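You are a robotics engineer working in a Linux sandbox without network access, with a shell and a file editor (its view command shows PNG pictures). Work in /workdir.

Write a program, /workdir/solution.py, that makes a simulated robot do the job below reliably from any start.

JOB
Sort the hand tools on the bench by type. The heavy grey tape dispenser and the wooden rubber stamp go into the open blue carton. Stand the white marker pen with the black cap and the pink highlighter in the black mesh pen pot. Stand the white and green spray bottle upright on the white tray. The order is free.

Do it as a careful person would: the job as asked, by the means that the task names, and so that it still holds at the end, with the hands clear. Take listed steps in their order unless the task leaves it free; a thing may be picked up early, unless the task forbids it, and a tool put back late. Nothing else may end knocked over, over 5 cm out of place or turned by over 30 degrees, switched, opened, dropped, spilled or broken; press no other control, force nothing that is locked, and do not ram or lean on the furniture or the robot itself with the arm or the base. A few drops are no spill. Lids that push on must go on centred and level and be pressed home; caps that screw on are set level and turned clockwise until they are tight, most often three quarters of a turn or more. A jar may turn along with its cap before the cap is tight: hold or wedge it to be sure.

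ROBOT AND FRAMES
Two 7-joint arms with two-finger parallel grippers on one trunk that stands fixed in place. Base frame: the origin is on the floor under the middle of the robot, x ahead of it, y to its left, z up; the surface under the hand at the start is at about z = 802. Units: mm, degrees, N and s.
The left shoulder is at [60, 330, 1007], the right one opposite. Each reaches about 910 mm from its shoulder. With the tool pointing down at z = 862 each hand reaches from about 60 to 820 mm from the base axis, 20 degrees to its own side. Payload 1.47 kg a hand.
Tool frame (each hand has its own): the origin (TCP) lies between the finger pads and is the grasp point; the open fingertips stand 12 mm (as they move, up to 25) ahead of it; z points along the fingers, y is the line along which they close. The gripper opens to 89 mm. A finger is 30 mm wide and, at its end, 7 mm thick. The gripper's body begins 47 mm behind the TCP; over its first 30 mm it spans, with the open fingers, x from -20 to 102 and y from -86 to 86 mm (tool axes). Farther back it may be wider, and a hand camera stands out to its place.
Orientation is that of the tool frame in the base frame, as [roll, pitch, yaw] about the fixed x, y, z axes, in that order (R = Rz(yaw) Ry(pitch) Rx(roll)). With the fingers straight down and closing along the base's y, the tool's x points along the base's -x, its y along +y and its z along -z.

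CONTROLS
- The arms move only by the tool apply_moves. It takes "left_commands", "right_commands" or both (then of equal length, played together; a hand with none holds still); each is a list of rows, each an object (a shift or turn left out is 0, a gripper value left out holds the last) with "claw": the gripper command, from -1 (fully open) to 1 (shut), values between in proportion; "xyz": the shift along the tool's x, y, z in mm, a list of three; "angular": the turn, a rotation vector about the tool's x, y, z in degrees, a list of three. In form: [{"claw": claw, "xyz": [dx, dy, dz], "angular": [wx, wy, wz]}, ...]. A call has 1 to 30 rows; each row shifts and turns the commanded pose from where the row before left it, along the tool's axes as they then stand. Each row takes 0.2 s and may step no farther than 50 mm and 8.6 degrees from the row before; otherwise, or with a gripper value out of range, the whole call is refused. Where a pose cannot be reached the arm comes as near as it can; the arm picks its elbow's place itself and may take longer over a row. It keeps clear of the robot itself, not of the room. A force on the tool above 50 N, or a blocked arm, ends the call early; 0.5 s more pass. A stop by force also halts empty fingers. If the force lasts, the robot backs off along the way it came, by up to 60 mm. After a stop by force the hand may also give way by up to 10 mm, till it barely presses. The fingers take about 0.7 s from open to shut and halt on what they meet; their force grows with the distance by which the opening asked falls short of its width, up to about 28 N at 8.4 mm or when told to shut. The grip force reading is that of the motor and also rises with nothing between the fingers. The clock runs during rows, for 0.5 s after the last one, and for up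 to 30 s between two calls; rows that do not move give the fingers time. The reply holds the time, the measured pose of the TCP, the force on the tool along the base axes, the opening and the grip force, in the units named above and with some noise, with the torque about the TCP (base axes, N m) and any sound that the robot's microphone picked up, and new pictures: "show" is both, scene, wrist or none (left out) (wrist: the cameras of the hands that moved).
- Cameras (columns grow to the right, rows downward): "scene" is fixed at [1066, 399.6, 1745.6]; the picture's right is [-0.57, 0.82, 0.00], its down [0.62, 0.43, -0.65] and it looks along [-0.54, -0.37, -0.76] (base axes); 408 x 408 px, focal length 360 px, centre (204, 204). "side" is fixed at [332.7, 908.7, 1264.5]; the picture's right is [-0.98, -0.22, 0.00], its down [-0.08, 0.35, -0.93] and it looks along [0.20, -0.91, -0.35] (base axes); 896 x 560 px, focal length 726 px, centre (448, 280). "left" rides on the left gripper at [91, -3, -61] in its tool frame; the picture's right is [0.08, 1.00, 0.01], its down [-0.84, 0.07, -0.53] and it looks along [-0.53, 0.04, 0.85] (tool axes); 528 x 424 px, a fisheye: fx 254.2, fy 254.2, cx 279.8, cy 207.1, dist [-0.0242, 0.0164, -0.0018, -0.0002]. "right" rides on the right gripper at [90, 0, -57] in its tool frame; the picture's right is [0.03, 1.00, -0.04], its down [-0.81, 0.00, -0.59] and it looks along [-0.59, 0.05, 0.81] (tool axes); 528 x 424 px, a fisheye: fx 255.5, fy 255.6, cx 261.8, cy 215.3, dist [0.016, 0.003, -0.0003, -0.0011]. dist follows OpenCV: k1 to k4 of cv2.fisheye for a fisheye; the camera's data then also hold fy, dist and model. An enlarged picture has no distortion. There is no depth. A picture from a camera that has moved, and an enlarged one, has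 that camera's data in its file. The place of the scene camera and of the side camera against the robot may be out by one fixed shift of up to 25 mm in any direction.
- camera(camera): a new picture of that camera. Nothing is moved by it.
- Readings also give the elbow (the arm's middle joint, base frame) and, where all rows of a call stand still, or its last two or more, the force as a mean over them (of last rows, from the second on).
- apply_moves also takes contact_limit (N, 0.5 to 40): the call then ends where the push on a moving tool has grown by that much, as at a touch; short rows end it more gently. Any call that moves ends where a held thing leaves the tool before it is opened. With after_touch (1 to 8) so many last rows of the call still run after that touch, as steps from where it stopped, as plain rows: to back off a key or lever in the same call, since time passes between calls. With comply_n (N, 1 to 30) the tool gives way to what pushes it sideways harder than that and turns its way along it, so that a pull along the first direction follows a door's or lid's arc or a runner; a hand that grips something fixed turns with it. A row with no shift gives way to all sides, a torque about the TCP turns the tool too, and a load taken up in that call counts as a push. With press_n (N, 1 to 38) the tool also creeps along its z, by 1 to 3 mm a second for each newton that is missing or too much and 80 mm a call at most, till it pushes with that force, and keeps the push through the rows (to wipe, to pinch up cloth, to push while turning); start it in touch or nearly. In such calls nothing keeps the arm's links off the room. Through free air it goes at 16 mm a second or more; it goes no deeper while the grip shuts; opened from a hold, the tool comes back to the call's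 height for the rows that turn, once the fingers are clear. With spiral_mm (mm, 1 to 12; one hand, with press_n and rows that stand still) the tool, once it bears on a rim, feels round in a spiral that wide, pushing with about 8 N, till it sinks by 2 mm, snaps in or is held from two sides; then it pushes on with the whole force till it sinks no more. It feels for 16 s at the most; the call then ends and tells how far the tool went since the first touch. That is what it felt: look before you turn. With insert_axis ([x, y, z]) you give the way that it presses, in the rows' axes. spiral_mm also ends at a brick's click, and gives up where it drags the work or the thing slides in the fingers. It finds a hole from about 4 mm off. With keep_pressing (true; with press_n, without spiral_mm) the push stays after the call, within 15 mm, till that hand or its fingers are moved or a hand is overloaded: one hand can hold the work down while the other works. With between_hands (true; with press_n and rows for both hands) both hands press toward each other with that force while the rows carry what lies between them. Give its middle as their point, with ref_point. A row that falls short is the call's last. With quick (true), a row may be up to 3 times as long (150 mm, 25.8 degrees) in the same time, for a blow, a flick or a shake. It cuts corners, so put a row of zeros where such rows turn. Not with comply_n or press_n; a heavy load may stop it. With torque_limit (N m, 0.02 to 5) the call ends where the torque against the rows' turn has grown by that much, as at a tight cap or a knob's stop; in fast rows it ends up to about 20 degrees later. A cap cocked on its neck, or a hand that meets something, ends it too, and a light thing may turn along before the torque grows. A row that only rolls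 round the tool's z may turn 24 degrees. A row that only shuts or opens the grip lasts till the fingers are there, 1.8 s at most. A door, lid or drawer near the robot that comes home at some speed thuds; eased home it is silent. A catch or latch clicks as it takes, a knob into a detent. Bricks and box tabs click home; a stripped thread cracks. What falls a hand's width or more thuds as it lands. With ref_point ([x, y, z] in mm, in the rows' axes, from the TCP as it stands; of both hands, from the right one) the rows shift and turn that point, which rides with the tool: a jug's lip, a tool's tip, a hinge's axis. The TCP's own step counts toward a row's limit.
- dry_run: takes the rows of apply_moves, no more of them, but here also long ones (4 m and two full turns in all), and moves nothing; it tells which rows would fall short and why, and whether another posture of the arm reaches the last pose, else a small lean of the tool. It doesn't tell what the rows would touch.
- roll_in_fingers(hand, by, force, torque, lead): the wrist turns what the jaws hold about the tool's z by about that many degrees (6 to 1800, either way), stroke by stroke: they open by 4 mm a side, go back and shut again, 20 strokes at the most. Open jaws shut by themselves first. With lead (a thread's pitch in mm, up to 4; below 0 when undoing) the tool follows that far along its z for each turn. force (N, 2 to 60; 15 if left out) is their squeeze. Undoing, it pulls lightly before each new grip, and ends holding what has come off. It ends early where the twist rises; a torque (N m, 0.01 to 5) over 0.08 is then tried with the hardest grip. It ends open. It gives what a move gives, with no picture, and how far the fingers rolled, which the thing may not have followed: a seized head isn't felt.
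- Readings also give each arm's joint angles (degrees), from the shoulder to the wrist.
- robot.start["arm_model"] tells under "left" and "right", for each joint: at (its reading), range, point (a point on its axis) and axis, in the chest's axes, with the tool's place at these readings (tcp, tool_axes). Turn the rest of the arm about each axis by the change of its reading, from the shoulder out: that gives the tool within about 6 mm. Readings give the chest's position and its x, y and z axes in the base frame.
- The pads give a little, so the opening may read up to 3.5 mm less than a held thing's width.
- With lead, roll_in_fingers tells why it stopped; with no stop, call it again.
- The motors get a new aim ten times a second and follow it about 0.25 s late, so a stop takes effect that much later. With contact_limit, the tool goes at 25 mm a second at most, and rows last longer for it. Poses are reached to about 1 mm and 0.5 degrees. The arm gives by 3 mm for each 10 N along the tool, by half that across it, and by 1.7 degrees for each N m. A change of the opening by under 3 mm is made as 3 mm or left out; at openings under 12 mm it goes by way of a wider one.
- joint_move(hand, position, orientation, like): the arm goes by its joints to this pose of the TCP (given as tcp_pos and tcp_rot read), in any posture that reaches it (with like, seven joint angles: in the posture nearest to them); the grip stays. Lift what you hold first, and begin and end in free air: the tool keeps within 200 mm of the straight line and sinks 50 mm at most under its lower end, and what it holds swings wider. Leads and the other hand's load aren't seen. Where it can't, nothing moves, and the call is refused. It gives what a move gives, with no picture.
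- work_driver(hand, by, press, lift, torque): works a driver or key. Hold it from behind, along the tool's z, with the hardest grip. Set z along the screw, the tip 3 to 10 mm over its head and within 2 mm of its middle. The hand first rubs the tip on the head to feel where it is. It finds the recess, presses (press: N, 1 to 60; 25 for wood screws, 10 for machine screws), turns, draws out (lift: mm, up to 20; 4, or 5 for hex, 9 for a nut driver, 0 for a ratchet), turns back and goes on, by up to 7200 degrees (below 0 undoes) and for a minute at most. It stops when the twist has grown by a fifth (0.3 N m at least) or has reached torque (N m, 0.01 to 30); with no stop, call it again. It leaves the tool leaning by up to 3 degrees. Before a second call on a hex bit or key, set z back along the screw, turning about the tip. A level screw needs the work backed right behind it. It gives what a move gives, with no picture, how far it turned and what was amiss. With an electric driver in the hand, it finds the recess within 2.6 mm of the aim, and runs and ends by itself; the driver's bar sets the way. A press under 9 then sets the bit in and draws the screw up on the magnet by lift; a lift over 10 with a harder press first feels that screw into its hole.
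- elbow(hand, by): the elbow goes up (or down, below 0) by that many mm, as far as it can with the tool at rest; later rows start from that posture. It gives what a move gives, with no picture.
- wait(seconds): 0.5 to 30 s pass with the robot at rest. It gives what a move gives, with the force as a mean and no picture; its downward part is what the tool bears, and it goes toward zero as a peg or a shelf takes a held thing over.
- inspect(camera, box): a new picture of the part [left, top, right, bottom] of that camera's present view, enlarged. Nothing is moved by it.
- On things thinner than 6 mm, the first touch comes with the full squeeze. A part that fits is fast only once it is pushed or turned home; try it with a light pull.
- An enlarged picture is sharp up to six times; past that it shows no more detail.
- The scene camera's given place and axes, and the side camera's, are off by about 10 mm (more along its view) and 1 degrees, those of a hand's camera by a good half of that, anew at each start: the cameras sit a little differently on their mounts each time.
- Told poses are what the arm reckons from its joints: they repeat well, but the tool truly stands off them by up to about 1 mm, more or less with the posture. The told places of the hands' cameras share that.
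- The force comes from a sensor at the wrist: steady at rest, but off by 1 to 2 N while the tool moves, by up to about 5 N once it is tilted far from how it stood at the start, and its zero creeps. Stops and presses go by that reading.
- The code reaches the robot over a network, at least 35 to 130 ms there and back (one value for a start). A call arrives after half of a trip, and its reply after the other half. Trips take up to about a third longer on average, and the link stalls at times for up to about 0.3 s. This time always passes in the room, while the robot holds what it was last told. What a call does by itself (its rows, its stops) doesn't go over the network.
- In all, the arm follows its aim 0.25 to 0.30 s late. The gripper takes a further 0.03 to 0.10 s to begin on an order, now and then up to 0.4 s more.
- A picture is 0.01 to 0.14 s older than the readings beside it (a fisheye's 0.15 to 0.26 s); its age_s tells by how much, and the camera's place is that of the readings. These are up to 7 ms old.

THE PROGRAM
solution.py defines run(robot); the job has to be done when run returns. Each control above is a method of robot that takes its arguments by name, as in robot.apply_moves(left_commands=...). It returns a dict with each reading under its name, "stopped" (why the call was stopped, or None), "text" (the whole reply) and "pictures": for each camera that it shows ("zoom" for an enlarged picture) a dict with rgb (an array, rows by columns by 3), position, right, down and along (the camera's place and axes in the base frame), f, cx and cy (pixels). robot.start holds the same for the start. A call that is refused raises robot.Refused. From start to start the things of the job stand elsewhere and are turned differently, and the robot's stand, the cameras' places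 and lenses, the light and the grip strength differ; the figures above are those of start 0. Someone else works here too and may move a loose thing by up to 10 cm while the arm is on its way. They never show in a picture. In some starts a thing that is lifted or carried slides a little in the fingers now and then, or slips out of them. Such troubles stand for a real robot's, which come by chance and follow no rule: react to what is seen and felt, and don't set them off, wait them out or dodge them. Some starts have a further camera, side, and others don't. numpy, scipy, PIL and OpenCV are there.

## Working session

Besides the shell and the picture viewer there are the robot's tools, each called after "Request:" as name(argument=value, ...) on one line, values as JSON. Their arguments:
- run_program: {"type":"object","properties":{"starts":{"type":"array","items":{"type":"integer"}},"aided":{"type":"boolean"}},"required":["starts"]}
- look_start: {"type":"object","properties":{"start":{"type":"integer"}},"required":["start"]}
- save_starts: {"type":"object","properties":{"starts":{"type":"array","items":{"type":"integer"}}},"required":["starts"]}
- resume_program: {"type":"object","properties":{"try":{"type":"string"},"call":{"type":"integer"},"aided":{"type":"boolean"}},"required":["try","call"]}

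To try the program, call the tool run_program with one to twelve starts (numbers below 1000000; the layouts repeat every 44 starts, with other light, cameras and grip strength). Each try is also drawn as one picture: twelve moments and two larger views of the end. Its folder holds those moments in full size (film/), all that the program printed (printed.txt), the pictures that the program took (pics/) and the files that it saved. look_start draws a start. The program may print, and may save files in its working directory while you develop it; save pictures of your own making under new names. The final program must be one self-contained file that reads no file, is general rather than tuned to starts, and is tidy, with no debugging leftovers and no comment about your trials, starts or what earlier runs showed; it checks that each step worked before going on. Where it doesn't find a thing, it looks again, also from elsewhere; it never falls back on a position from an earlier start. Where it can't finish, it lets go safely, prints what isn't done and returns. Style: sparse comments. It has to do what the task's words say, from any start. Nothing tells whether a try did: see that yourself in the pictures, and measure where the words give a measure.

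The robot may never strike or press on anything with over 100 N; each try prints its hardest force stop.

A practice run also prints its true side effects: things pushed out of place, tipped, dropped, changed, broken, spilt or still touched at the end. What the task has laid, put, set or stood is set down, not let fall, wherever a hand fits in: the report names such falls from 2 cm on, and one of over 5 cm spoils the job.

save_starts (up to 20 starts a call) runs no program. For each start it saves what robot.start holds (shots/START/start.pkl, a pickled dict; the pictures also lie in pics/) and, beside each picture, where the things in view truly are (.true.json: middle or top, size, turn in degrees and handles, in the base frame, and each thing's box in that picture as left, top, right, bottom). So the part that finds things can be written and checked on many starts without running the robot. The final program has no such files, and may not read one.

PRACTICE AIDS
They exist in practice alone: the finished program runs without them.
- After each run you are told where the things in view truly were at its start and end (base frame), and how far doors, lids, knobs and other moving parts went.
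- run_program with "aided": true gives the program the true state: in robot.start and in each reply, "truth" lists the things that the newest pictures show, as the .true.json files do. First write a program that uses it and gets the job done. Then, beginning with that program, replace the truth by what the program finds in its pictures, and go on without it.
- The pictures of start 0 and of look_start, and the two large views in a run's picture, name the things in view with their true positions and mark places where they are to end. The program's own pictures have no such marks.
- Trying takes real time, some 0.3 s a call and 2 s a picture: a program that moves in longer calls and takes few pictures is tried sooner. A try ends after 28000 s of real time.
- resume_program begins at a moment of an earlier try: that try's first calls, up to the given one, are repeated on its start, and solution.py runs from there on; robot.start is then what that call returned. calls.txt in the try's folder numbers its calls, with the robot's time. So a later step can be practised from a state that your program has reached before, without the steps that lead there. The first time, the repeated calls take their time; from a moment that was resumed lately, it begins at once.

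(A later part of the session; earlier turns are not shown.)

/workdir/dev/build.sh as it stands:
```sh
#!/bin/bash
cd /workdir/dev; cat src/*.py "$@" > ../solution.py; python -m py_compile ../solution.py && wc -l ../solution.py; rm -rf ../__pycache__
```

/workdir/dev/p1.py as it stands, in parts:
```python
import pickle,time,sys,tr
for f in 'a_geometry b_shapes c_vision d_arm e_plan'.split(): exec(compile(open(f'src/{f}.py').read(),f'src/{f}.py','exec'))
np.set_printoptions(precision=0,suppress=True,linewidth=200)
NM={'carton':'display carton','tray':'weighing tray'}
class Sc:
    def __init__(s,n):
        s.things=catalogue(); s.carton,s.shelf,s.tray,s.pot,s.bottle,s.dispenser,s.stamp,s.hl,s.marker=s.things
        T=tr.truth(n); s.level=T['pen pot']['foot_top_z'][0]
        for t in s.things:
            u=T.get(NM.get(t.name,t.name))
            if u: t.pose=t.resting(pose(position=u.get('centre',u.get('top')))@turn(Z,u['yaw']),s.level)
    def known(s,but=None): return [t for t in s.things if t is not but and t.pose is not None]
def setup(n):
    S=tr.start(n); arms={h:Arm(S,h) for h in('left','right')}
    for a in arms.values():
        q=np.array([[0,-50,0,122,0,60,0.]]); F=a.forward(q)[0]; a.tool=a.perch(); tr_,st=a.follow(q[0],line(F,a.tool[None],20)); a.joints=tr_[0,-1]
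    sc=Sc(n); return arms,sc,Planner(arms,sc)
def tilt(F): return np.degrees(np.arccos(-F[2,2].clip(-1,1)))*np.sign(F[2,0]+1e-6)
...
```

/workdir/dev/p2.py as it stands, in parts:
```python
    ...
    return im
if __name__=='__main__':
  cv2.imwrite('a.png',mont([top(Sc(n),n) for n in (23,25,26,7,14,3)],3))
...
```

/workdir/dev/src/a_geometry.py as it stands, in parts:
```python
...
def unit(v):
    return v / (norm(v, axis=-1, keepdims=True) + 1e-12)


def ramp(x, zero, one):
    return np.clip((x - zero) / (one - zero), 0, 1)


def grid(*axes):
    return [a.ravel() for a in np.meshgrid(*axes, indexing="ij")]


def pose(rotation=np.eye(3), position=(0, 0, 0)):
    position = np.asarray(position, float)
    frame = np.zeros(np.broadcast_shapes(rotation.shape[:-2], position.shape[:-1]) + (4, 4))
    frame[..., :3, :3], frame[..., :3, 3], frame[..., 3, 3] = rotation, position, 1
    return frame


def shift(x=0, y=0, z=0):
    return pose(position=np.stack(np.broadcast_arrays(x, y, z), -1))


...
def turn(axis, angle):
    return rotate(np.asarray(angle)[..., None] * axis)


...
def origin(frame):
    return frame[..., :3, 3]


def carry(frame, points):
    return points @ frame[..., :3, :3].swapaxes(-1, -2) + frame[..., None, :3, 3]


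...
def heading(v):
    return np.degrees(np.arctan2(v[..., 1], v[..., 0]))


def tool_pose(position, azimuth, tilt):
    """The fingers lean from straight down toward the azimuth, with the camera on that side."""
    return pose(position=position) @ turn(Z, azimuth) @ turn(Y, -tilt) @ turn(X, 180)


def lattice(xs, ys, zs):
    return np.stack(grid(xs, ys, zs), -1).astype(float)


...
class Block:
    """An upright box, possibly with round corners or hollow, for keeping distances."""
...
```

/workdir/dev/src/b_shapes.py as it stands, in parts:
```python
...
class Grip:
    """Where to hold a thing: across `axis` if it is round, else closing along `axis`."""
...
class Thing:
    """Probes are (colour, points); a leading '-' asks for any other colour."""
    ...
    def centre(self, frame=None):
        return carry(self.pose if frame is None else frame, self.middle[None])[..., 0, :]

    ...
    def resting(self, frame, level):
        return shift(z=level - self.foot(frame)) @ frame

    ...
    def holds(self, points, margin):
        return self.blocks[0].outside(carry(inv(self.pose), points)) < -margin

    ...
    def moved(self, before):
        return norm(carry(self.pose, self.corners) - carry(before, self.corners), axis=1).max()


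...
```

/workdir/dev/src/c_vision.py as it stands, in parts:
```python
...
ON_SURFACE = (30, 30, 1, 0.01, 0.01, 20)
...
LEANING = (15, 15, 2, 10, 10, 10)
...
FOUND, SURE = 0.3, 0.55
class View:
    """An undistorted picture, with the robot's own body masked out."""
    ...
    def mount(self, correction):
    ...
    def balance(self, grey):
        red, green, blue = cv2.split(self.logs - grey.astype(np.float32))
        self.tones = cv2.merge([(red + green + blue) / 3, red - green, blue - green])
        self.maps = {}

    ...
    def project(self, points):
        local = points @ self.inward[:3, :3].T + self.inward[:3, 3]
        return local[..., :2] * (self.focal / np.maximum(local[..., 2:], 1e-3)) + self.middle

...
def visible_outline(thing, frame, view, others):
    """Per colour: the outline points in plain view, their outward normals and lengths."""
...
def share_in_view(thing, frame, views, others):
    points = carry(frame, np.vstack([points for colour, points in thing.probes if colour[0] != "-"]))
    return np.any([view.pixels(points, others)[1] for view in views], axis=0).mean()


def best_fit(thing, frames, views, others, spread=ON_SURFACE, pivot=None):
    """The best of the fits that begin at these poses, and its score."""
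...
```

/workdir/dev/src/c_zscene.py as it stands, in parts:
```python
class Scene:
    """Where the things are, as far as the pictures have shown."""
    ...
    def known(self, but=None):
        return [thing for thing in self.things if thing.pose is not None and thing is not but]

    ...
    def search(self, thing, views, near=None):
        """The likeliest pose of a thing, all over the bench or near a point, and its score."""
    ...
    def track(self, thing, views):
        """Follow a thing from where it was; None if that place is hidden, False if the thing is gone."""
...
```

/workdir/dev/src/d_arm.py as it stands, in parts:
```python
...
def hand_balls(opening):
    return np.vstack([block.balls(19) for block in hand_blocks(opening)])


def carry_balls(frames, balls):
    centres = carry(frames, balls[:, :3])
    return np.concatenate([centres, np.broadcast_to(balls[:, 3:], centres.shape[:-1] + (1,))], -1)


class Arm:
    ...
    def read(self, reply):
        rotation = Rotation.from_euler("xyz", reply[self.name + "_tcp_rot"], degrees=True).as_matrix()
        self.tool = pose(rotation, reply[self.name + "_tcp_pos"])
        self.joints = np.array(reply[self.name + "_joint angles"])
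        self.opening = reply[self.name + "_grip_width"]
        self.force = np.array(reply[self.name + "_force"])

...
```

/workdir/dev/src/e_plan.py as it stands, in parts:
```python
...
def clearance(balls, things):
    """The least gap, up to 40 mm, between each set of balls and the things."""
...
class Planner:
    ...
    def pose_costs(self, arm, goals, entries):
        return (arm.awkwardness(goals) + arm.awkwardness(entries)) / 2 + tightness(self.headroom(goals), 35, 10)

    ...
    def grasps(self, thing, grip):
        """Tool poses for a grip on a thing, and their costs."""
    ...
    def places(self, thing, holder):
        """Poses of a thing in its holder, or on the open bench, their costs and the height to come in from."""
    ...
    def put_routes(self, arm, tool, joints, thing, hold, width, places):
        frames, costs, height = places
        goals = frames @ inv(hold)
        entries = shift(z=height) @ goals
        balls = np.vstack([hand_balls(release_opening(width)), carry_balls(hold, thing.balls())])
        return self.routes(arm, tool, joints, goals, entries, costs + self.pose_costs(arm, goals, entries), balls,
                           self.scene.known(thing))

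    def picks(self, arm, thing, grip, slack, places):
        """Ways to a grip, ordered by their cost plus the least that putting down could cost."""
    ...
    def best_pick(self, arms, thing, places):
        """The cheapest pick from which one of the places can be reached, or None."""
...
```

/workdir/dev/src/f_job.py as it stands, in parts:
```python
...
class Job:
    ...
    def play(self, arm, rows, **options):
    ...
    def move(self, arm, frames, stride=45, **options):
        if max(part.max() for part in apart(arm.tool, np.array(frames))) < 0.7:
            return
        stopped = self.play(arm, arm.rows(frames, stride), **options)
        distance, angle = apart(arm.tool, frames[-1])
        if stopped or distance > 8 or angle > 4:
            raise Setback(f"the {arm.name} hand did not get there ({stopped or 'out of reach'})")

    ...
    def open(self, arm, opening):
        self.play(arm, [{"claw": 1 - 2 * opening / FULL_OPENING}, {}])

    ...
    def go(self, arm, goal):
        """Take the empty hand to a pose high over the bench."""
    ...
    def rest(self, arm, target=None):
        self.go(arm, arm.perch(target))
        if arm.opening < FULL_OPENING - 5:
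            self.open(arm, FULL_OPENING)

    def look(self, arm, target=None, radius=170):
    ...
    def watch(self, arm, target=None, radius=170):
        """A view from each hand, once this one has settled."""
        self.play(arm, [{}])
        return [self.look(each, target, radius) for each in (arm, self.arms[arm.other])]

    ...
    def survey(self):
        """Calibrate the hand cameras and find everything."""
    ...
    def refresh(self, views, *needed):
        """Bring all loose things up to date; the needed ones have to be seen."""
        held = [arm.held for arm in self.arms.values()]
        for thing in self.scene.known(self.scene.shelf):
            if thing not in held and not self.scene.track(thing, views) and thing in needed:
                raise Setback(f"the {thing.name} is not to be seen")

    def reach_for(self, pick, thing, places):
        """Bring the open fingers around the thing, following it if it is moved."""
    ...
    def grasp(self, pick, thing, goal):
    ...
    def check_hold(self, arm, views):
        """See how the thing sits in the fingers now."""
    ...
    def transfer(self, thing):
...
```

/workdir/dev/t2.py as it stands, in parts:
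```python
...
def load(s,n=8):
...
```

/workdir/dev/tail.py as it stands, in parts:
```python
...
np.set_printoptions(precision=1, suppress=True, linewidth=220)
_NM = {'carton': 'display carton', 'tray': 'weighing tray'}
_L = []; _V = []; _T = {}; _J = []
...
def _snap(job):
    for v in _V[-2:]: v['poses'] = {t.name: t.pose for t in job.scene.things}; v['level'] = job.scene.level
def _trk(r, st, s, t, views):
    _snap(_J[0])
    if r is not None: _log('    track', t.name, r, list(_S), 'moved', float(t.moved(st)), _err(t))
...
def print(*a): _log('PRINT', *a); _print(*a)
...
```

View /workdir/runs/007_start1/film.png

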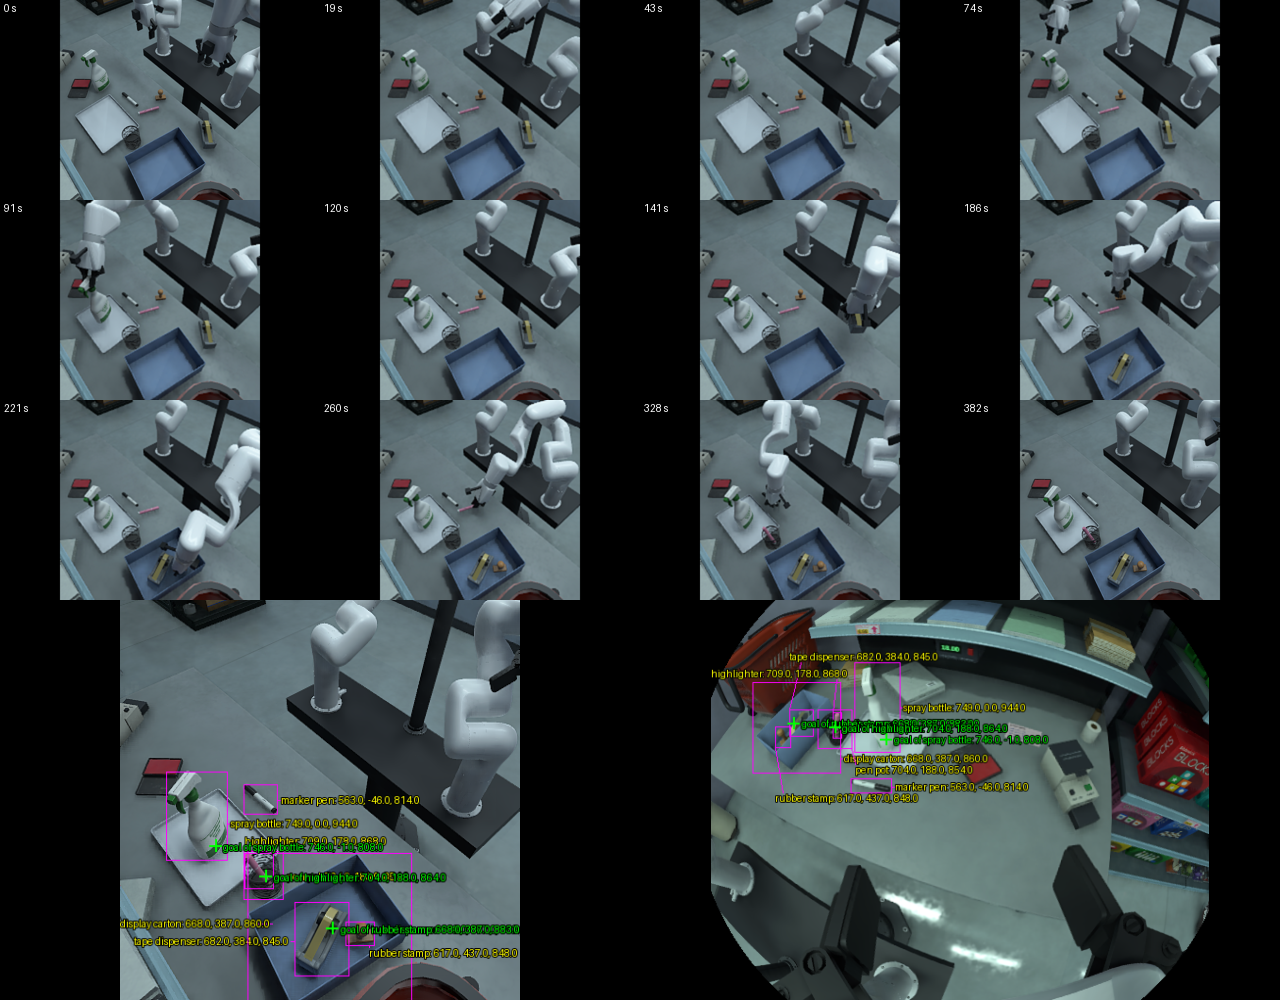

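```bash
cd /workdir/runs/007_start1; grep -v '^      >\|   view\|track' log.txt | cut -c1-150 | grep -v 'travelled' ; grep -B4 GRASPED log.txt | cut -c1-170; grep -c track log.txt; grep 'track' log.txt | awk '{for(i=1;i<=NF;i++) if($i=="moved" && $(i+1)>3.5) print}' | cut -c1-150 | head -30; grep 'track.*False' log.txt | head
```

```text
  find carton True [0.88] err [1.1 0.2 1.4] yaw -0 ttilt 0
  find shelf True [0.8, 0.8] at [1096.3 -179.7 1117.2]
  find tray True [0.9] err [-0.9  0.3 -0.4] yaw -0 ttilt None
  find pen pot True [0.57] err [0.6 0.4 1. ] yaw 87 ttilt 0
  find spray bottle True [0.64] err [ 0.2 -0.4 -1.7] yaw 0 ttilt 0
  find tape dispenser True [0.81] err [1.3 1.1 1.1] yaw -0 ttilt 0
  find rubber stamp True [0.73] err [0.9 0.8 0.4] yaw -0 ttilt 0
  find highlighter True [0.02, 0.92] err [1.3 0.3 0.4] yaw 0 ttilt 0
  find marker pen True [0.16, 0.68] err [ 1.7  1.1 -0.3] yaw -0 ttilt 0
PICK spray bottle right 0.32 grip (0, 0, 253) tilt 40.00 open 54 cpu 1.16
  GRASPED weight 8.10
  hold [0.63] moved 2.44 rot [0.3 0.2 0.5] err [-0.2  0.1 -1.8] yaw 0 ttilt 0
  hold [0.4, 0.4] moved 1.39 rot [-0.2 -0.2  0. ] err [-0.7  0.3 -0.4] yaw -0 ttilt 0
PICK tape dispenser left 1.09 grip (0, 0, 28) tilt 0.00 open 86 cpu 0.24
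  GRASPED weight 6.40
  hold [0.63] moved 0.97 rot [0.4 0.4 0.1] err [0.5 0.6 1.8] yaw -1 ttilt 0
  hold [0.61] moved 1.26 rot [ 0.2  0.4 -0.2] err [0.6 0.7 0.9] yaw -0 ttilt 0
PICK rubber stamp left 0.77 grip (0, 0, 60) tilt 0.00 open 59 cpu 1.15
PICK rubber stamp left 0.67 grip (0, 0, 60) tilt 0.00 open 59 cpu 0.83
  GRASPED weight 0.60
  hold [0.5, 0.51] moved 2.48 rot [ 1.4 -1.8 -0.4] err [-0.6  3.1 -0.2] yaw -5 ttilt 0
  hold [0.3, 0.29] moved 0.00 rot [ 0. -0.  0.] err [-0.5  3.4 -0.5] yaw -4 ttilt 2
PICK highlighter left 2.63 grip (44, 0, 0) tilt 30.00 open 44.40 cpu 2.11
  GRASPED weight 0.50
  hold [0.87] moved 1.68 rot [ 0.4  0.5 -0.8] err [-0.4 -0.5  1.5] yaw -1 ttilt 0
  hold [0.6] moved 3.29 rot [-0.1 -0.7 -0.2] err [ 1.1 -1.2  0.3] yaw -1 ttilt 79
PICK marker pen right 3.65 grip (-50.5, 0, 0) tilt -10.00 open 45.40 cpu 2.00
PICK marker pen right 3.56 grip (-50.5, 0, 0) tilt -10.00 open 45.40 cpu 1.79
PICK marker pen right 3.55 grip (-50.5, 0, 0) tilt -10.00 open 45.40 cpu 1.66
PICK marker pen right 3.55 grip (-50.5, 0, 0) tilt -10.00 open 45.40 cpu 1.74
PICK marker pen right 3.55 grip (-50.5, 0, 0) tilt -10.00 open 45.40 cpu 1.76
PICK marker pen right 3.56 grip (-50.5, 0, 0) tilt -10.00 open 45.40 cpu 1.74
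PRINT Setback: the marker pen was moved out of the hand's way
cpu 48.92
      > r 80.80 apply 2  [ 629.7 -250.5 1064. ] q [-27  -6  33 123  27  25 -33] F [-0.1  0.2  0.1] [-0.01, -0.02, -0.02] w 54.00 0.10 
      > r 82.20 apply 2  [ 629.7 -250.4 1064. ] q [-27  -6  33 123  27  25 -33] F [-0.5  0.3  0.5] [-0.16, 0.15, -0.03] w 23.90 28.00 
      > r 84.00 apply 6  [ 630.3 -250.6 1088.3] q [-27  -8  33 120  26  29 -31] F [ 0.6  0.7 -8.5] [-0.05, 0.04, -0.04] w 23.90 27.70 
      > r 85.00 apply 2  [ 630.1 -250.5 1088.6] q [-27  -8  33 120  26  29 -31] F [ 0.3  0.  -8. ] [-0.01, 0.06, 0.01] w 23.90 28.00 
  GRASPED weight 8.10
--
      > l 133.70 apply 2  [394.  400.9 839.6] q [-24 -12  12 153   4  39  37] F [0.  0.3 0. ] [-0.04, 0.01, 0.0] w 86.00 0.10 
      > l 135.10 apply 2  [393.5 401.1 839.5] q [-24 -12  12 153   4  39  37] F [-0.2  0.6  0.4] [-0.26, 0.16, 0.06] w 58.00 27.90 
      > l 136.90 apply 6  [393.6 400.9 864.5] q [-24 -16  12 152   5  44  37] F [-0.1  0.2 -6.4] [-0.03, 0.0, -0.01] w 58.00 28.30 
      > l 137.90 apply 2  [393.5 400.9 864.2] q [-24 -16  12 152   5  44  37] F [-0.1  0.2 -6.4] [-0.04, 0.0, -0.01] w 58.00 27.70 
  GRASPED weight 6.40
--
      > l 201.70 apply 2  [418.   65.9 869.5] q [  8   4  29 130  -2  47 -32] F [-0.1  0.4  0.1] [-0.05, -0.01, 0.0] w 58.90 0.10 
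      > l 203.10 apply 2  [417.4  66.3 869.5] q [  8   3  29 131  -2  46 -32] F [0.3 0.4 0.2] [-0.07, 0.03, 0.0] w 31.10 27.60 
      > l 204.90 apply 6  [417.9  65.9 894.6] q [  7   0  29 129   0  50 -33] F [-0.1  0.5 -0.5] [-0.06, -0.01, -0.01] w 31.10 28.00 
      > l 205.90 apply 2  [417.7  66.  894.2] q [  7   0  29 129   0  50 -33] F [-0.2  0.5 -0.5] [-0.07, -0.02, -0.01] w 31.10 27.90 
  GRASPED weight 0.60
--
      > l 257.00 apply 2  [484.6 105.3 836.4] q [-62 -55  95 141  97  39 -54] F [2.1 1.7 0.2] [-0.21, 0.29, -0.17] w 44.50 0.10 
      > l 258.40 apply 2  [484.5 105.2 836.4] q [-62 -55  95 141  97  39 -54] F [1.9 1.1 0.1] [-0.15, 0.26, -0.13] w 16.70 28.10 
      > l 260.20 apply 6  [484.4 105.2 861.1] q [-59 -54  90 141  91  40 -51] F [ 2.   1.7 -0.3] [-0.22, 0.27, -0.18] w 16.70 28.10 
      > l 261.20 apply 2  [484.5 105.2 861.1] q [-59 -54  90 141  91  40 -51] F [ 1.9  1.8 -0.3] [-0.23, 0.26, -0.18] w 16.70 27.60 
  GRASPED weight 0.50
104
    track pen pot True [0.46, 0.47] moved 4.70 err [ 1.2 -1.1  0.6] yaw 84 ttilt 0
    track highlighter True [0.68] moved 6.16 err [-4.9  2.1 -0.2] yaw -0 ttilt 0
    track pen pot True [0.44, 0.48] moved 6.28 err [ 1.5 -1.5  0.6] yaw -87 ttilt 0
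    track highlighter True [0.68] moved 6.30 err [ 0.8 -0.4  0.3] yaw 0 ttilt 0
    track highlighter True [0.57] moved 4.00 err [0.8 2.5 0.3] yaw 1 ttilt 0
    track pen pot True [0.51, 0.58] moved 6.65 err [0.9 2.4 0.6] yaw 88 ttilt 0
    track marker pen True [0.4, 0.16, 0.4] moved 6.71 err [2.6 6.5 0.9] yaw -1 ttilt 0
    track tape dispenser True [0.46, 0.47, 0.24, 0.17] moved 4.08 err [ 3.5  0.2 -1.6] yaw 1 ttilt 0
    track highlighter True [0.76] moved 4.73 err [ 1.4 -0.3 -0.1] yaw 0 ttilt 0
    track marker pen True [0.77] moved 6.70 err [ 1.5  0.9 -0.1] yaw 0 ttilt 0
    track rubber stamp True [0.46, 0.47, 0.23, 0.34] moved 69.71 err [-0.5  4.  -0.5] yaw -7 ttilt 0
    track rubber stamp True [0.7] moved 4.11 err [ 0.6  2.9 -0.6] yaw -2 ttilt 0
    track tape dispenser True [0.8] moved 4.55 err [0.2 1.2 0.1] yaw -0 ttilt 0
    track rubber stamp True [0.56] moved 3.61 err [-1.5  4.4 -3.8] yaw -2 ttilt 0
    track tape dispenser True [0.47, 0.48, 0.21, 0.22] moved 4.36 err [ 2.8  0.4 -1.5] yaw 0 ttilt 0
    track rubber stamp True [0.57] moved 9.04 err [ 3.5  1.4 -3.4] yaw 6 ttilt 0
    track tray True [0.41, 0.41] moved 7.07 err [ 0.5 -5.6  5. ] yaw -0 ttilt 0
    track tape dispenser True [0.5, 0.49, 0.49, 0.25] moved 5.09 err [ 3.6  5.1 -1.5] yaw 0 ttilt 0
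    track rubber stamp True [0.39, 0.43, 0.15, 0.24] moved 74.35 err [ 5.5 11.3 -4.5] yaw 6 ttilt 0
    track marker pen True [0.43, 0.14, 0.52] moved 8.32 err [4.5 5.  1. ] yaw 2 ttilt 0
    track highlighter True [0.47, 0.53, 0.18] moved 132.12 err [ 1.9 -2.8  6.3] yaw -1 ttilt 66
    track marker pen True [0.43, 0.15, 0.43] moved 6.14 err [2.  5.3 0.8] yaw -1 ttilt 0
    track tray True [0.88] moved 6.67 err [-1.2 -0.2  1.1] yaw -0 ttilt None
    track tape dispenser True [0.46, 0.46, 0.27, 0.19] moved 7.58 err [ 3.1  0.4 -1.5] yaw 1 ttilt 0
    track rubber stamp True [0.51, 0.52, 0.18, 0.23] moved 10.48 err [ 3.9  1.3 -4.3] yaw 6 ttilt 0
    track highlighter True [0.34, 0.54, 0.27] moved 131.05 err [ 0.3 -0.  -1. ] yaw 0 ttilt 66
    track marker pen True [0.64] moved 4.67 err [ 1.5  1.3 -0.1] yaw 0 ttilt 0
    track spray bottle False [0.18, 0.15, 0.09, 0.08] moved 0.00 err [ 0.6 -1.1 -1.6] yaw 1 ttilt 0
    track marker pen False [0.28, 0.0, 0.28] moved 0.00 err [ 2.2  1.2 -0.8] yaw -0 ttilt 0
    track marker pen False [0.3, 0.0, 0.3] moved 0.00 err [1.9 1.8 0.1] yaw -0 ttilt 0
    track marker pen False [0.22, 0.0, 0.14] moved 0.00 err [1.9 1.9 0.1] yaw -0 ttilt 0
    track marker pen False [0.28, 0.0, 0.29] moved 0.00 err [1.9 1.8 0.2] yaw -0 ttilt 0
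    track marker pen False [0.29, 0.0, 0.29] moved 0.00 err [ 1.8  1.4 -0.4] yaw -0 ttilt 0
```

```bash
cd /workdir/dev; cat > vw.py <<'E'
import pickle,time,sys,glob
for f in sorted(glob.glob('/workdir/dev/src/*.py')): exec(compile(open(f).read(),f,'exec'))
np.set_printoptions(precision=1,suppress=True,linewidth=200)
NM={'carton':'display carton','tray':'weighing tray'}
def mont(ims,n,s=None):
    ims=[cv2.resize(i,(s,s),interpolation=cv2.INTER_AREA) if s else i for i in ims]
    ims+= [ims[0]*0]*(-len(ims)%n); return np.vstack([np.hstack(ims[i:i+n]) for i in range(0,len(ims),n)])[:,:,::-1]
class Run:
    def __init__(s,name):
        s.dir=sorted(glob.glob(f'/workdir/runs/{name}' if '_' in str(name) else f'/workdir/runs/*_start{name}'))[-1]
        s.V,s.C,s.S=pickle.load(open(s.dir+'/d.pkl','rb'))
    def view(s,i):
        d=s.V[i]; F=d['told']
        v=View(dict(rgb=cv2.imdecode(d['jpg'],1),f=d['f'],cx=d['c'][0],cy=d['c'][1],right=F[:3,0],down=F[:3,1],along=F[:3,2],position=F[:3,3]),d['hand'],d['blocks'],d['balls'])
        v.mount(s.C[v.hand][0]); v.balance(s.C[v.hand][1]); return v
    def scene(s,i,key='poses'):
        while key not in s.V[i]: i+=1
        sc=Scene(); sc.level=s.V[i].get('level',800)
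        for t in sc.things: t.pose=s.V[i][key][t.name]
        return sc
    def truth(s,i,t):
        u=s.V[i]['truth'].get(NM.get(t.name,t.name))
        if not u or u.get('tilt',0)>3: return None
        F=turn(Z,u['yaw']); c=u['centre'] if 'centre' in u else np.array(u['top'])+[0,0,8]
        return pose(position=c-t.centre(F))@F
def draw(v,things,label='',k=2):
    im=cv2.resize(v.rgb,None,fx=k,fy=k,interpolation=cv2.INTER_CUBIC)
    im=cv2.convertScaleAbs(im,alpha=min(2,200/np.percentile(im,97)))
    for t in things:
        for c,P,N,L in visible_outline(t,t.pose,v,[o for o in things if o is not t]):
            for u in v.project(P): cv2.circle(im,tuple((u*k+k/2).astype(int)),2,(255,255,0),-1)
    cv2.drawContours(im,cv2.findContours(cv2.resize(v.clear,None,fx=k,fy=k),cv2.RETR_LIST,cv2.CHAIN_APPROX_SIMPLE)[0],-1,(255,0,0),1)
    cv2.putText(im,str(label),(10,50),0,1.6,(0,255,255),3)
    return im
if __name__=='__main__':
    R=Run(sys.argv[1]); ids=list(map(int,sys.argv[2:])); n=min(len(ids),3 if len(ids) in(5,6,9) else 4)
    cv2.imwrite('/workdir/dev/a.png',mont([draw(R.view(i),R.scene(i).known(),i) for i in ids],n,min(600,1600//n)))
E
grep -v '^      >' ../runs/007_start1/log.txt | awk '/view/{v=$2} /track/{for(i=1;i<=NF;i++) if($i=="moved" && ($(i+1)>5.5|| /False/)) print v,$0} /hold/{print v,$0}' | cut -c1-120 | awk 'NR<22 || /False/' | head -25
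```

```text
17   hold [0.63] moved 2.44 rot [0.3 0.2 0.5] err [-0.2  0.1 -1.8] yaw 0 ttilt 0
19   hold [0.4, 0.4] moved 1.39 rot [-0.2 -0.2  0. ] err [-0.7  0.3 -0.4] yaw -0 ttilt 0
19     track highlighter True [0.68] moved 6.16 err [-4.9  2.1 -0.2] yaw -0 ttilt 0
21     track pen pot True [0.44, 0.48] moved 6.28 err [ 1.5 -1.5  0.6] yaw -87 ttilt 0
23     track highlighter True [0.68] moved 6.30 err [ 0.8 -0.4  0.3] yaw 0 ttilt 0
29   hold [0.63] moved 0.97 rot [0.4 0.4 0.1] err [0.5 0.6 1.8] yaw -1 ttilt 0
31   hold [0.61] moved 1.26 rot [ 0.2  0.4 -0.2] err [0.6 0.7 0.9] yaw -0 ttilt 0
31     track pen pot True [0.51, 0.58] moved 6.65 err [0.9 2.4 0.6] yaw 88 ttilt 0
31     track marker pen True [0.4, 0.16, 0.4] moved 6.71 err [2.6 6.5 0.9] yaw -1 ttilt 0
35     track marker pen True [0.77] moved 6.70 err [ 1.5  0.9 -0.1] yaw 0 ttilt 0
39     track rubber stamp True [0.46, 0.47, 0.23, 0.34] moved 69.71 err [-0.5  4.  -0.5] yaw -7 ttilt 0
45   hold [0.5, 0.51] moved 2.48 rot [ 1.4 -1.8 -0.4] err [-0.6  3.1 -0.2] yaw -5 ttilt 0
47   hold [0.3, 0.29] moved 0.00 rot [ 0. -0.  0.] err [-0.5  3.4 -0.5] yaw -4 ttilt 2
51     track rubber stamp True [0.57] moved 9.04 err [ 3.5  1.4 -3.4] yaw 6 ttilt 0
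57   hold [0.87] moved 1.68 rot [ 0.4  0.5 -0.8] err [-0.4 -0.5  1.5] yaw -1 ttilt 0
59   hold [0.6] moved 3.29 rot [-0.1 -0.7 -0.2] err [ 1.1 -1.2  0.3] yaw -1 ttilt 79
59     track tray True [0.41, 0.41] moved 7.07 err [ 0.5 -5.6  5. ] yaw -0 ttilt 0
59     track spray bottle False [0.18, 0.15, 0.09, 0.08] moved 0.00 err [ 0.6 -1.1 -1.6] yaw 1 ttilt 0
59     track rubber stamp True [0.39, 0.43, 0.15, 0.24] moved 74.35 err [ 5.5 11.3 -4.5] yaw 6 ttilt 0
59     track marker pen True [0.43, 0.14, 0.52] moved 8.32 err [4.5 5.  1. ] yaw 2 ttilt 0
61     track highlighter True [0.47, 0.53, 0.18] moved 132.12 err [ 1.9 -2.8  6.3] yaw -1 ttilt 66
67     track marker pen False [0.28, 0.0, 0.28] moved 0.00 err [ 2.2  1.2 -0.8] yaw -0 ttilt 0
71     track marker pen False [0.3, 0.0, 0.3] moved 0.00 err [1.9 1.8 0.1] yaw -0 ttilt 0
75     track marker pen False [0.22, 0.0, 0.14] moved 0.00 err [1.9 1.9 0.1] yaw -0 ttilt 0
79     track marker pen False [0.28, 0.0, 0.29] moved 0.00 err [1.9 1.8 0.2] yaw -0 ttilt 0
```

```bash
cd /workdir/dev; python vw.py 1 16 17 18 19 44 45 46 47 58 59 60 61 64 65 66 67
```

```text
(no output)
```

View /workdir/dev/a.png

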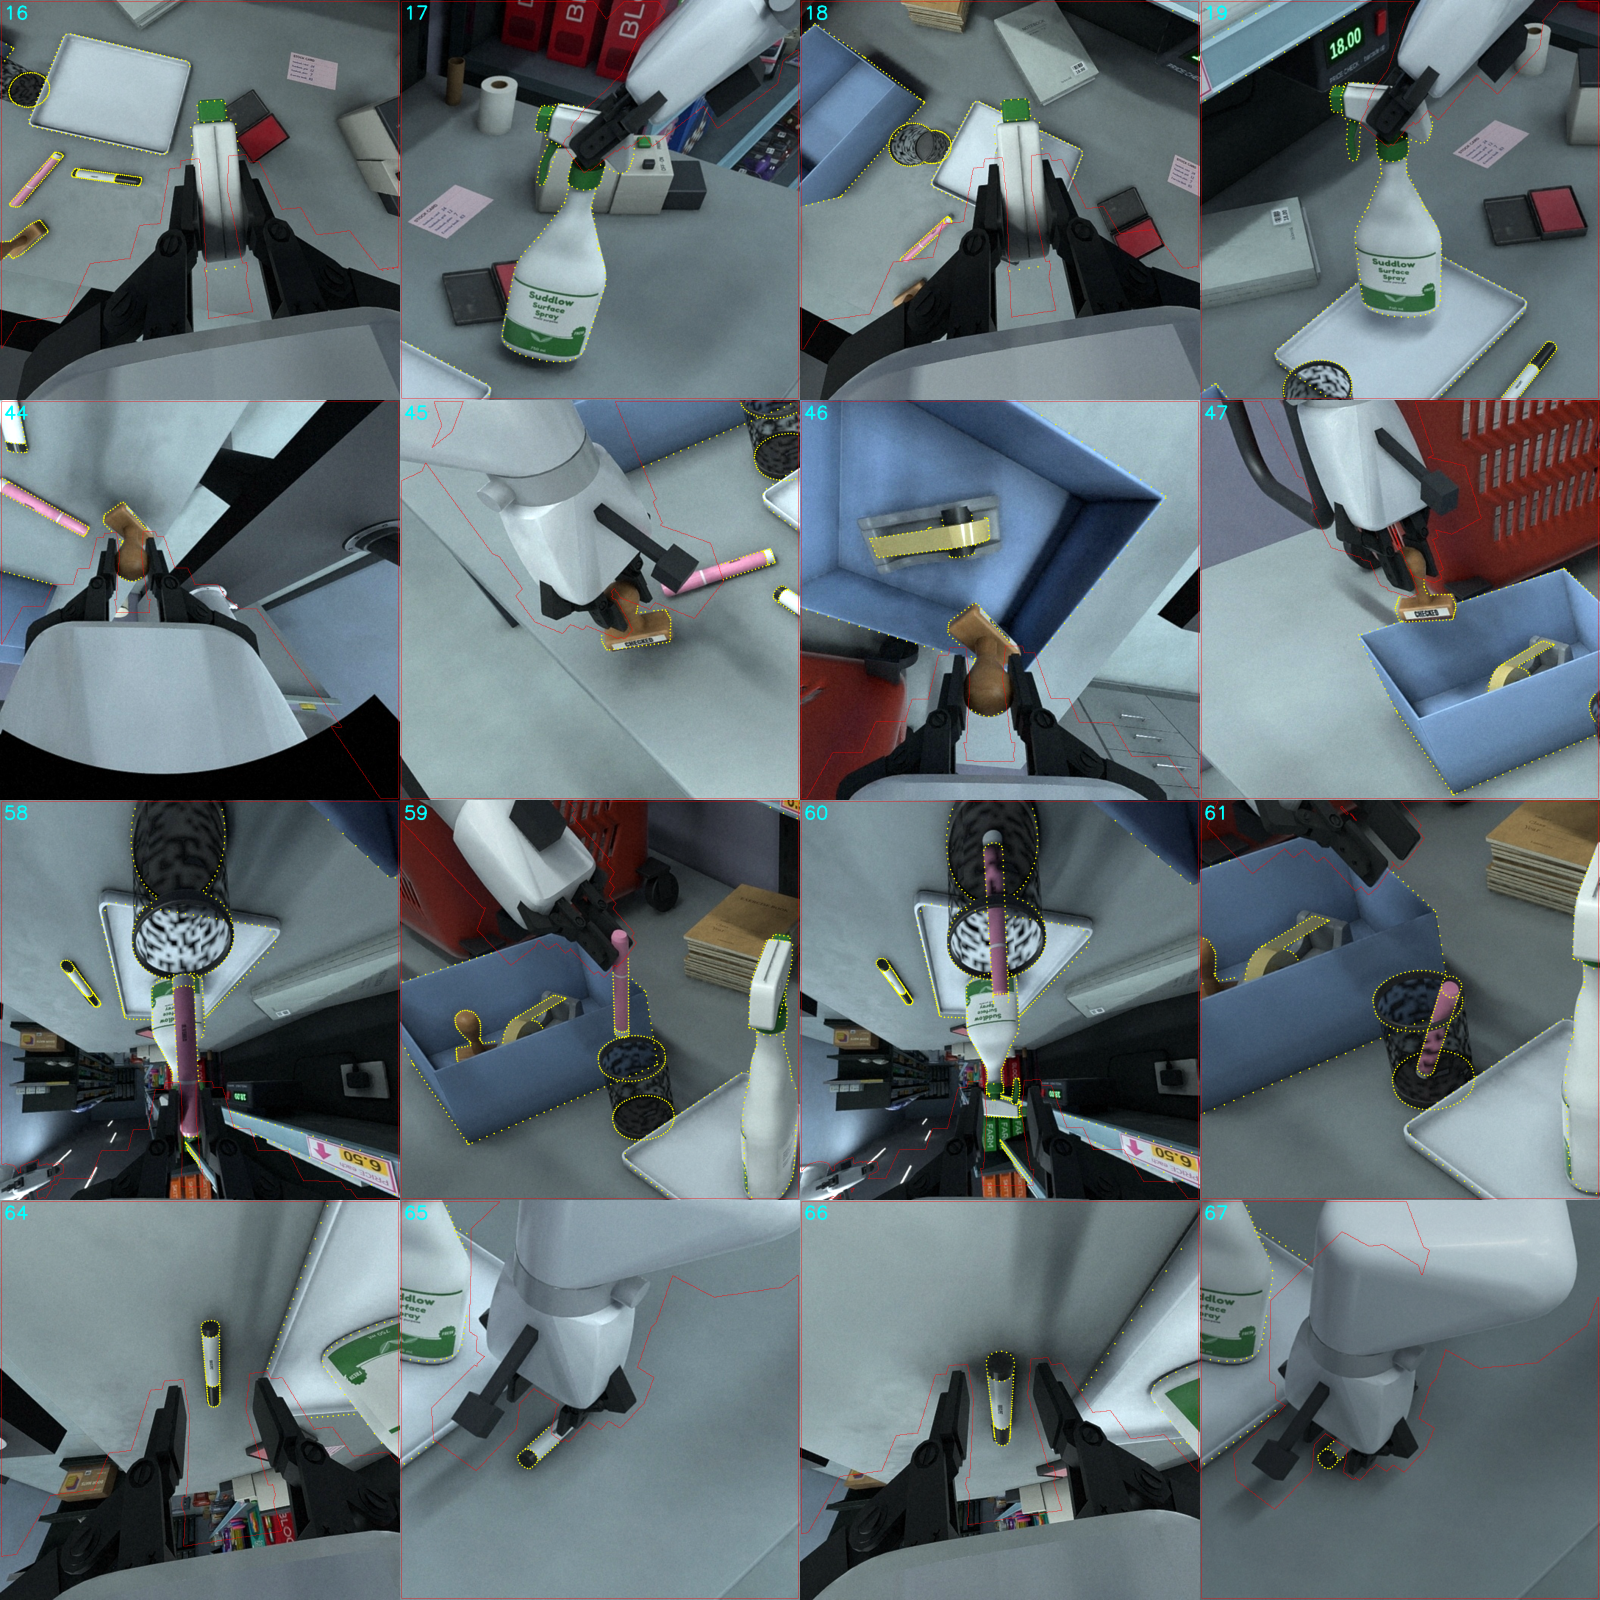

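```bash
cd /workdir/dev; cat > ed.py <<'E'
import glob
def sub(f,*pairs):
    p=glob.glob(f'/workdir/dev/src/{f}*')[0] if '.' not in f else f; s=open(p).read()
    for a,b in zip(pairs[::2],pairs[1::2]):
        if isinstance(a,tuple):
            i=s.index(a[0]); j=s.index(a[1],i+1) if a[1] else len(s); s=s[:i]+b+s[j:]
        else:
            assert s.count(a)==1,(s.count(a),a); s=s.replace(a,b)
    open(p,'w').write(s)
E
python - <<'E'
from ed import sub
sub('c_vision',
'''            corners = corners[carry(self.inward, corners)[:, 2] > 8]
            if len(corners) > 2:
                hull = cv2.convexHull(self.project(corners).clip(-20000, 20000).astype(np.int32))
                cv2.fillConvexPoly(self.clear, hull, 0)
''','''            depth = carry(self.inward, corners)[:, 2:] - 8
            front, back = grid(np.flatnonzero(depth > 0), np.flatnonzero(depth <= 0))
            cuts = corners[front] + (corners[back] - corners[front]) * depth[front] / (depth[front] - depth[back])
            corners = np.vstack([corners[depth[:, 0] > 0], cuts])
            if len(corners) > 2:
                cv2.fillConvexPoly(self.clear, cv2.convexHull(self.project(corners).astype(np.int32)), 0)
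''',
'''    "pale": lambda''','''    "bright": lambda light, r, b: ramp(light, -0.4, 0.25) * ramp(np.hypot(r, b), 0.2, 0.1),
    "bench": lambda light, r, b: ramp(abs(light), 0.55, 0.3) * ramp(np.hypot(r, b), 0.14, 0.07),
    "pale": lambda''')
sub('b_shapes',
('        "marker pen", 67.5','    carton = Thing('),'''        "marker pen", 67.5, 8.7, [("dark", -67.5, -59.5), ("bright", -59.5, 19), ("dark", 19, 67.5)],
        [("dark", lattice((43, 27, 59), 0, 5)), ("-dark", lattice((30, 55), -21, 6)),
         ("-dark", lattice((30, 55), 21, 6)), ("bright", lattice((-52, -42), 0, 6)),
         ("bright", lattice((0, 11), 0, 6)), ("-bright", lattice((-63.5, 25), 0, 6))])
''',
'''    floor: float = 0
''','''    symmetry: float = 360
''',
"wall=3)], 12, floor=2)","wall=3)], 12, symmetry=180)","floor=3, opaque=False)","symmetry=1, opaque=False)","floor=3, centring","symmetry=180, centring",
"turn(X, 90), turn(Y, 110)])","turn(X, 90), turn(Y, 105)], symmetry=180)",
"BENCH_HEIGHT = 800\n","BENCH_HEIGHT, FLOOR = 800, 4\n",
'''    def moved(self, before):
        return norm(carry(self.pose, self.corners) - carry(before, self.corners), axis=1).max()
''','''    def moved(self, before):
        return norm(carry(self.pose, self.corners) - carry(before, self.corners), axis=-1).max(-1)

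    def nearest_twin(self, frame):
        """Of the poses that look just like this one, the nearest to the present pose."""
        twins = frame @ turn(Z, np.arange(0, 360, self.symmetry))
        return twins[self.moved(twins).argmin()]
''')
sub('c_zscene',
'''    def at_home(''','''    def ground(self, points):
        """The height of whatever would bear a thing at these points."""
        heights = np.full(len(points), float(self.level))
        for holder in (self.carton, self.tray, self.pot):
            if holder.pose is not None:
                heights[holder.holds(points, 0)] = self.level + FLOOR
        return heights

    def at_home(''',
"            return thing.resting(thing.pose, self.level + self.pot.floor)","            return thing.resting(thing.pose, self.level + FLOOR)",
"origin(thing.pose)), self.level + 1)","origin(thing.pose)), self.ground(thing.centre()[None])[0])",
"frames = thing.resting(frames, self.level + self.pot.floor)","frames = thing.resting(frames, self.level + FLOOR)",
'''        if self.homes.get(thing) is self.pot and self.pot.pose''','''        if thing in self.homes:
            spots[:, 2] = self.ground(spots)
        if self.homes.get(thing) is self.pot and self.pot.pose''',
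("    def track(",None),'''    def track(self, thing, views, least=0):
        """Follow a thing's shifts over `least` mm; None if its place is hidden, False if it is gone."""
        others = self.known(thing)
        if share_in_view(thing, thing.pose, views, others) < (0.7 if least else 0.45):
            return None
        in_pot = self.homes.get(thing) is self.pot and self.at_home(thing)
        frame, score = best_fit(thing, [thing.pose], views, others, LEANING if in_pot else ON_SURFACE)
        if score < SURE:
            elsewhere = self.search(thing, views, thing.centre())
            frame, score = elsewhere if elsewhere[1] > score + 0.05 else (frame, score)
        if score < FOUND:
            return False
        frame = thing.nearest_twin(frame)
        if thing.moved(frame) > least:
            thing.pose = frame
        return True


''')
sub('d_arm',
"        middle = middle.clip(half, size - half).astype(int)\n","        middle = (np.array([self.lens[\"cx\"], self.lens[\"cy\"]]) + aside).clip(half, size - half).astype(int)\n",
('        middle, half = np.array([self.lens','        middle = (np.array'),'''        aside, half = (0, -20), 175
        if target is not None:
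            sight = carry(inv(self.tool @ self.camera), target[None])[0]
            half = int(np.clip(focal * radius / norm(sight), 45, 165))
            aside = (focal * np.arctan2(norm(sight[:2]), sight[2]) * unit(sight[:2])).clip(half - 195, 195 - half)
''')
sub('e_plan',"scene.level + holder.floor","scene.level + FLOOR")
E
sed -i "s/for f in 'a_geometry b_shapes c_vision d_arm e_plan'.split()/for f in 'a_geometry b_shapes c_vision c_zscene d_arm e_plan'.split()/; s/^class Sc:/class Sc(Scene):/; s/s.things=catalogue(); /super().__init__(); /" p1.py
cat > p3.py <<'E'
from p1 import *
arms,sc,P=setup(25); t=sc.bottle; pl=P.places(t,sc.tray); print(len(pl[0]),origin(pl[0])[:,0].min())
for a in arms.values():
    for g in t.grips:
        for b,k in P.picks(a,t,g,28,pl):
            G=k.route.goal; r=next(P.put_routes(a,G,k.route.joints,t,inv(G)@t.pose,g.width,pl),None)
            print(a.name,g.point,round(b,1),round(k.cost,1),round(tilt(G)),round(heading(G[:3,2])),k.route.joints,r and r.cost)
E
python p3.py
```

```text
2152 886.3427409460508
```

```bash
cd /workdir/dev; cat > p3.py <<'E'
from p1 import *
arms,sc,P=setup(25); t=sc.bottle; pl=P.places(t,sc.tray); print(origin(t.pose),heading(t.pose[:3,0]))
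for a in arms.values():
    for g in t.grips:
        T,c=P.grasps(t,g); pc=P.pose_costs(a,T,T@shift(z=-80)); own=clearance(carry_balls(T,hand_balls(g.width+12)),[t])
        on=np.array([(pl[1]+P.pose_costs(a,G,shift(z=55)@G)).min() for x in T for G in [pl[0]@inv(t.pose)@x]])
        print(a.name,g.point,len(T),np.isfinite(pc).sum(),(own>=0).sum(),np.isfinite(on).sum(),np.isfinite(pc+on).sum())
        for i in np.flatnonzero(np.isfinite(pc+on))[::6]: print('   ',round(tilt(T[i])),round(heading(T[i][:3,2])),round(pc[i],1),round(on[i],1),round(own[i],1))
E
python p3.py
```

```text
[ 485. -264.  808.] -31.0
left (0, 0, 253) 38 14 30 0 0
left (0, 0, 195) 456 140 0 0 0
right (0, 0, 253) 38 26 30 16 8
    -90 -31 0.3 2.0 -2.1
    80 -31 0.2 1.1 -4.2
right (0, 0, 195) 456 342 0 220 120
    50 15 0.0 2.5 -16.5
    -50 -120 0.2 2.8 -4.8
    -90 -105 0.0 1.8 -1.7
    60 75 0.4 1.3 -4.3
    -70 -90 0.0 2.0 -6.8
    80 90 0.5 1.0 -1.8
    -50 -75 0.1 3.7 -16.6
    -90 -60 0.1 1.9 -5.5
    80 120 0.8 1.0 -1.8
    60 135 1.2 1.3 -4.3
    -50 15 1.0 3.5 -16.5
    -80 60 0.2 1.9 -1.8
    -90 75 0.1 1.8 -1.0
    60 -105 0.8 1.3 -4.3
    -70 90 0.1 2.0 -3.3
    80 -90 0.7 1.0 -5.2
    -50 105 0.1 3.7 -5.5
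    -90 120 0.0 1.9 -1.0
    80 -60 0.4 1.0 -5.2
    80 -45 0.3 1.0 -1.8
```

```bash
cd /workdir/dev; python - <<'E'
from ed import sub
sub('b_shapes',"Grip((0, 0, 195), Z, 28, 16, 90, round=True, cost=0.3)","Grip((0, 0, 205), Z, 33, 14, 90, round=True, cost=0.8)",
'''Block((-35, 35), (-24, 24), (130, 180), 20),
         Block((-17, 17), (-17, 17), (180, 228), 17)''','''Block((-35, 35), (-24, 24), (130, 168), 22),
         Block((-17, 17), (-17, 17), (168, 228), 17)''')
E
python p1.py 25 33 9
cat > x1.py <<'E'


def _work(self):
    self.survey(); sc = self.scene; t = sc.things[5]; arm = self.arms['left']
    t.grips = [Grip((22, 0, 64), Y, 19, 7, 30)]
    places = partial(self.planner.places, t, sc.carton)
    pick = self.planner.best_pick([arm], t, places()); self.rest(self.arms['right'], t.centre())
    pick, goal = self.reach_for(pick, t, places)
    w = self.grasp(pick, t, goal); self.check_hold(arm, self.watch(arm, t.centre()))
    self.move(arm, [shift(z=50) @ arm.tool], 8); self.check_hold(arm, self.watch(arm, t.centre()))
    self.move(arm, [shift(z=-74) @ arm.tool], 8); arm.held = None; self.open(arm, 35); self.refresh(self.watch(arm, t.centre()), t)
    self.move(arm, [shift(z=150) @ arm.tool])
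    h = self.arms['right']; P = np.array([520, 60, 1230.]); self.go(h, tool_pose((480, -260, 1230), 80, 120))
    d = unit(origin(h.tool @ h.camera) - P)
    for az in (0, -90):
        self.go(arm, tool_pose(P, heading(d) - az, 0))
        for w in ((19, 45, 70, 89) if az == 0 else (45,)):
            self.open(arm, w); self.play(arm, [{}]); self.look(h, P + 70 * Z, 130); _snap(self)
    self.rest(arm); self.rest(h)
    sc.bottle.grips = sc.bottle.grips[1:]; self.transfer(sc.bottle)
Job.work = _work
E
sed -i 's/def _trk(r, st, s, t, views):/def _trk(r, st, s, t, views, least=0):/; s/if r is not None: _log(.    track./if (r is not None and (not r or t.moved(st) > 0)) or not least: _log("    track" if least else "  TRACK"/' tail.py
python - <<'E'
from ed import sub
sub('f_job',"            if thing not in held and not self.scene.track(thing, views) and thing in needed:","            if thing not in held and not self.scene.track(thing, views, 0 if thing in needed else 14) and thing in needed:")
E
./build.sh tail.py x1.py
```

```text
25 | r1 c3.4 t90/90 d76 1s | tape NONE 0s | l0 c0.5 t0/0 d47 2s | r0 c3.9 t-10/68 d0 1s | l1 c3.1 t-10/80 d22 2s 
33 | l0 c3.0 t50/50 d67 1s | l0 c1.2 t0/0 d47 0s | l0 c1.6 t-40/-40 d101 1s | l0 c2.1 t-10/68 d0 1s | l1 c2.8 t-10/80 d22 1s 
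 9 | r0 c1.1 t70/70 d47 1s | l0 c0.9 t0/0 d0 0s | l0 c1.0 t-10/-10 d62 1s | r0 c4.2 t-10/68 d0 1s | l0 c4.9 t-20/58 d22 1s 
1447 ../solution.py
```

Request:
run_program(starts=[1], aided=true)

```text
start 1: the program ran to its end; ended at 61 s after 39 calls; force stops 0; side effects: none; picture: runs/008_start1/film.png
truly, at the start (base frame, mm): tape dispenser middle [393.0, 400.0, 841.0], turned -127.0 degrees; display carton middle [668.0, 387.0, 860.0], turned 81.0 degrees; rubber stamp middle [417.0, 63.0, 844.0], turned -32.0 degrees; spray bottle middle [637.0, -248.0, 940.0], turned -160.0 degrees; weighing tray top [746.0, -1.0, 808.0], turned -88.0 degrees; marker pen middle [563.0, -46.0, 814.0], turned -84.0 degrees; pen pot middle [704.0, 188.0, 854.0], turned -88.0 degrees; highlighter middle [528.0, 90.0, 814.0], turned 159.0 degrees; spray bottle trigger middle [672.0, -235.0, 1030.0], turned to -0.0 degrees (shut 0.0, open 20.0)
truly, at the end (base frame, mm): tape dispenser middle [393.0, 400.0, 841.0], turned -127.0 degrees; display carton middle [668.0, 387.0, 860.0], turned 81.0 degrees; rubber stamp middle [417.0, 63.0, 844.0], turned -32.0 degrees; spray bottle middle [637.0, -248.0, 940.0], turned -160.0 degrees; weighing tray top [746.0, -1.0, 808.0], turned -88.0 degrees; marker pen middle [563.0, -46.0, 814.0], turned -84.0 degrees; pen pot middle [704.0, 188.0, 854.0], turned -88.0 degrees; highlighter middle [528.0, 90.0, 814.0], turned 159.0 degrees
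truly, parts that move: spray bottle trigger turns from 0 (shut) to 20 (open) degrees: -0 at the start, -0 to -0 on the way, -0 at the end
Traceback (most recent call last):
  File "solution.py", line 1422, in run
    try: _run(_R(robot))
         ~~~~^^^^^^^^^^^
  File "solution.py", line 1358, in run
    Job(robot).work()
    ~~~~~~~~~~~~~~~^^
  File "solution.py", line 1434, in _work
    pick, goal = self.reach_for(pick, t, places)
                 ~~~~~~~~~~~~~~^^^^^^^^^^^^^^^^^
  File "solution.py", line 1237, in reach_for
    arm = pick.arm
          ^^^^^^^^
AttributeError: 'NoneType' object has no attribute 'arm'
```

```bash
cd /workdir/dev; python - <<'E'
from ed import sub
sub('b_shapes',('        [Block((-75, 75), (-29, 29), (0, 45))','        grips=[Grip((0, 0, 28)'),'''        [Block((-75, 75), (-29, 29), (0, 38)), Block((-75, -52), (-28, 28), (30, 57)),
         Block((-10, 65), (-29, 29), (25, 53)), Block((-6, 59), (-10, 10), (52, 72))],
''')
E
python -c "
from p1 import *
for n in (1,23,25,26):
  arms,sc,P=setup(n); t=sc.dispenser; t.grips=[Grip((22, 0, 64), Y, 19, 7, 30)]; k=P.best_pick(arms.values(),t,P.places(t,sc.carton)); print(k and (k.cost,k.opening))"; ./build.sh tail.py x1.py
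```

```text
(np.float64(1.4722561555094522), 47)
(np.float64(2.5115277646896015), 47)
(np.float64(3.1302069310039395), 31)
(np.float64(2.4106539645850984), 47)
1447 ../solution.py
```

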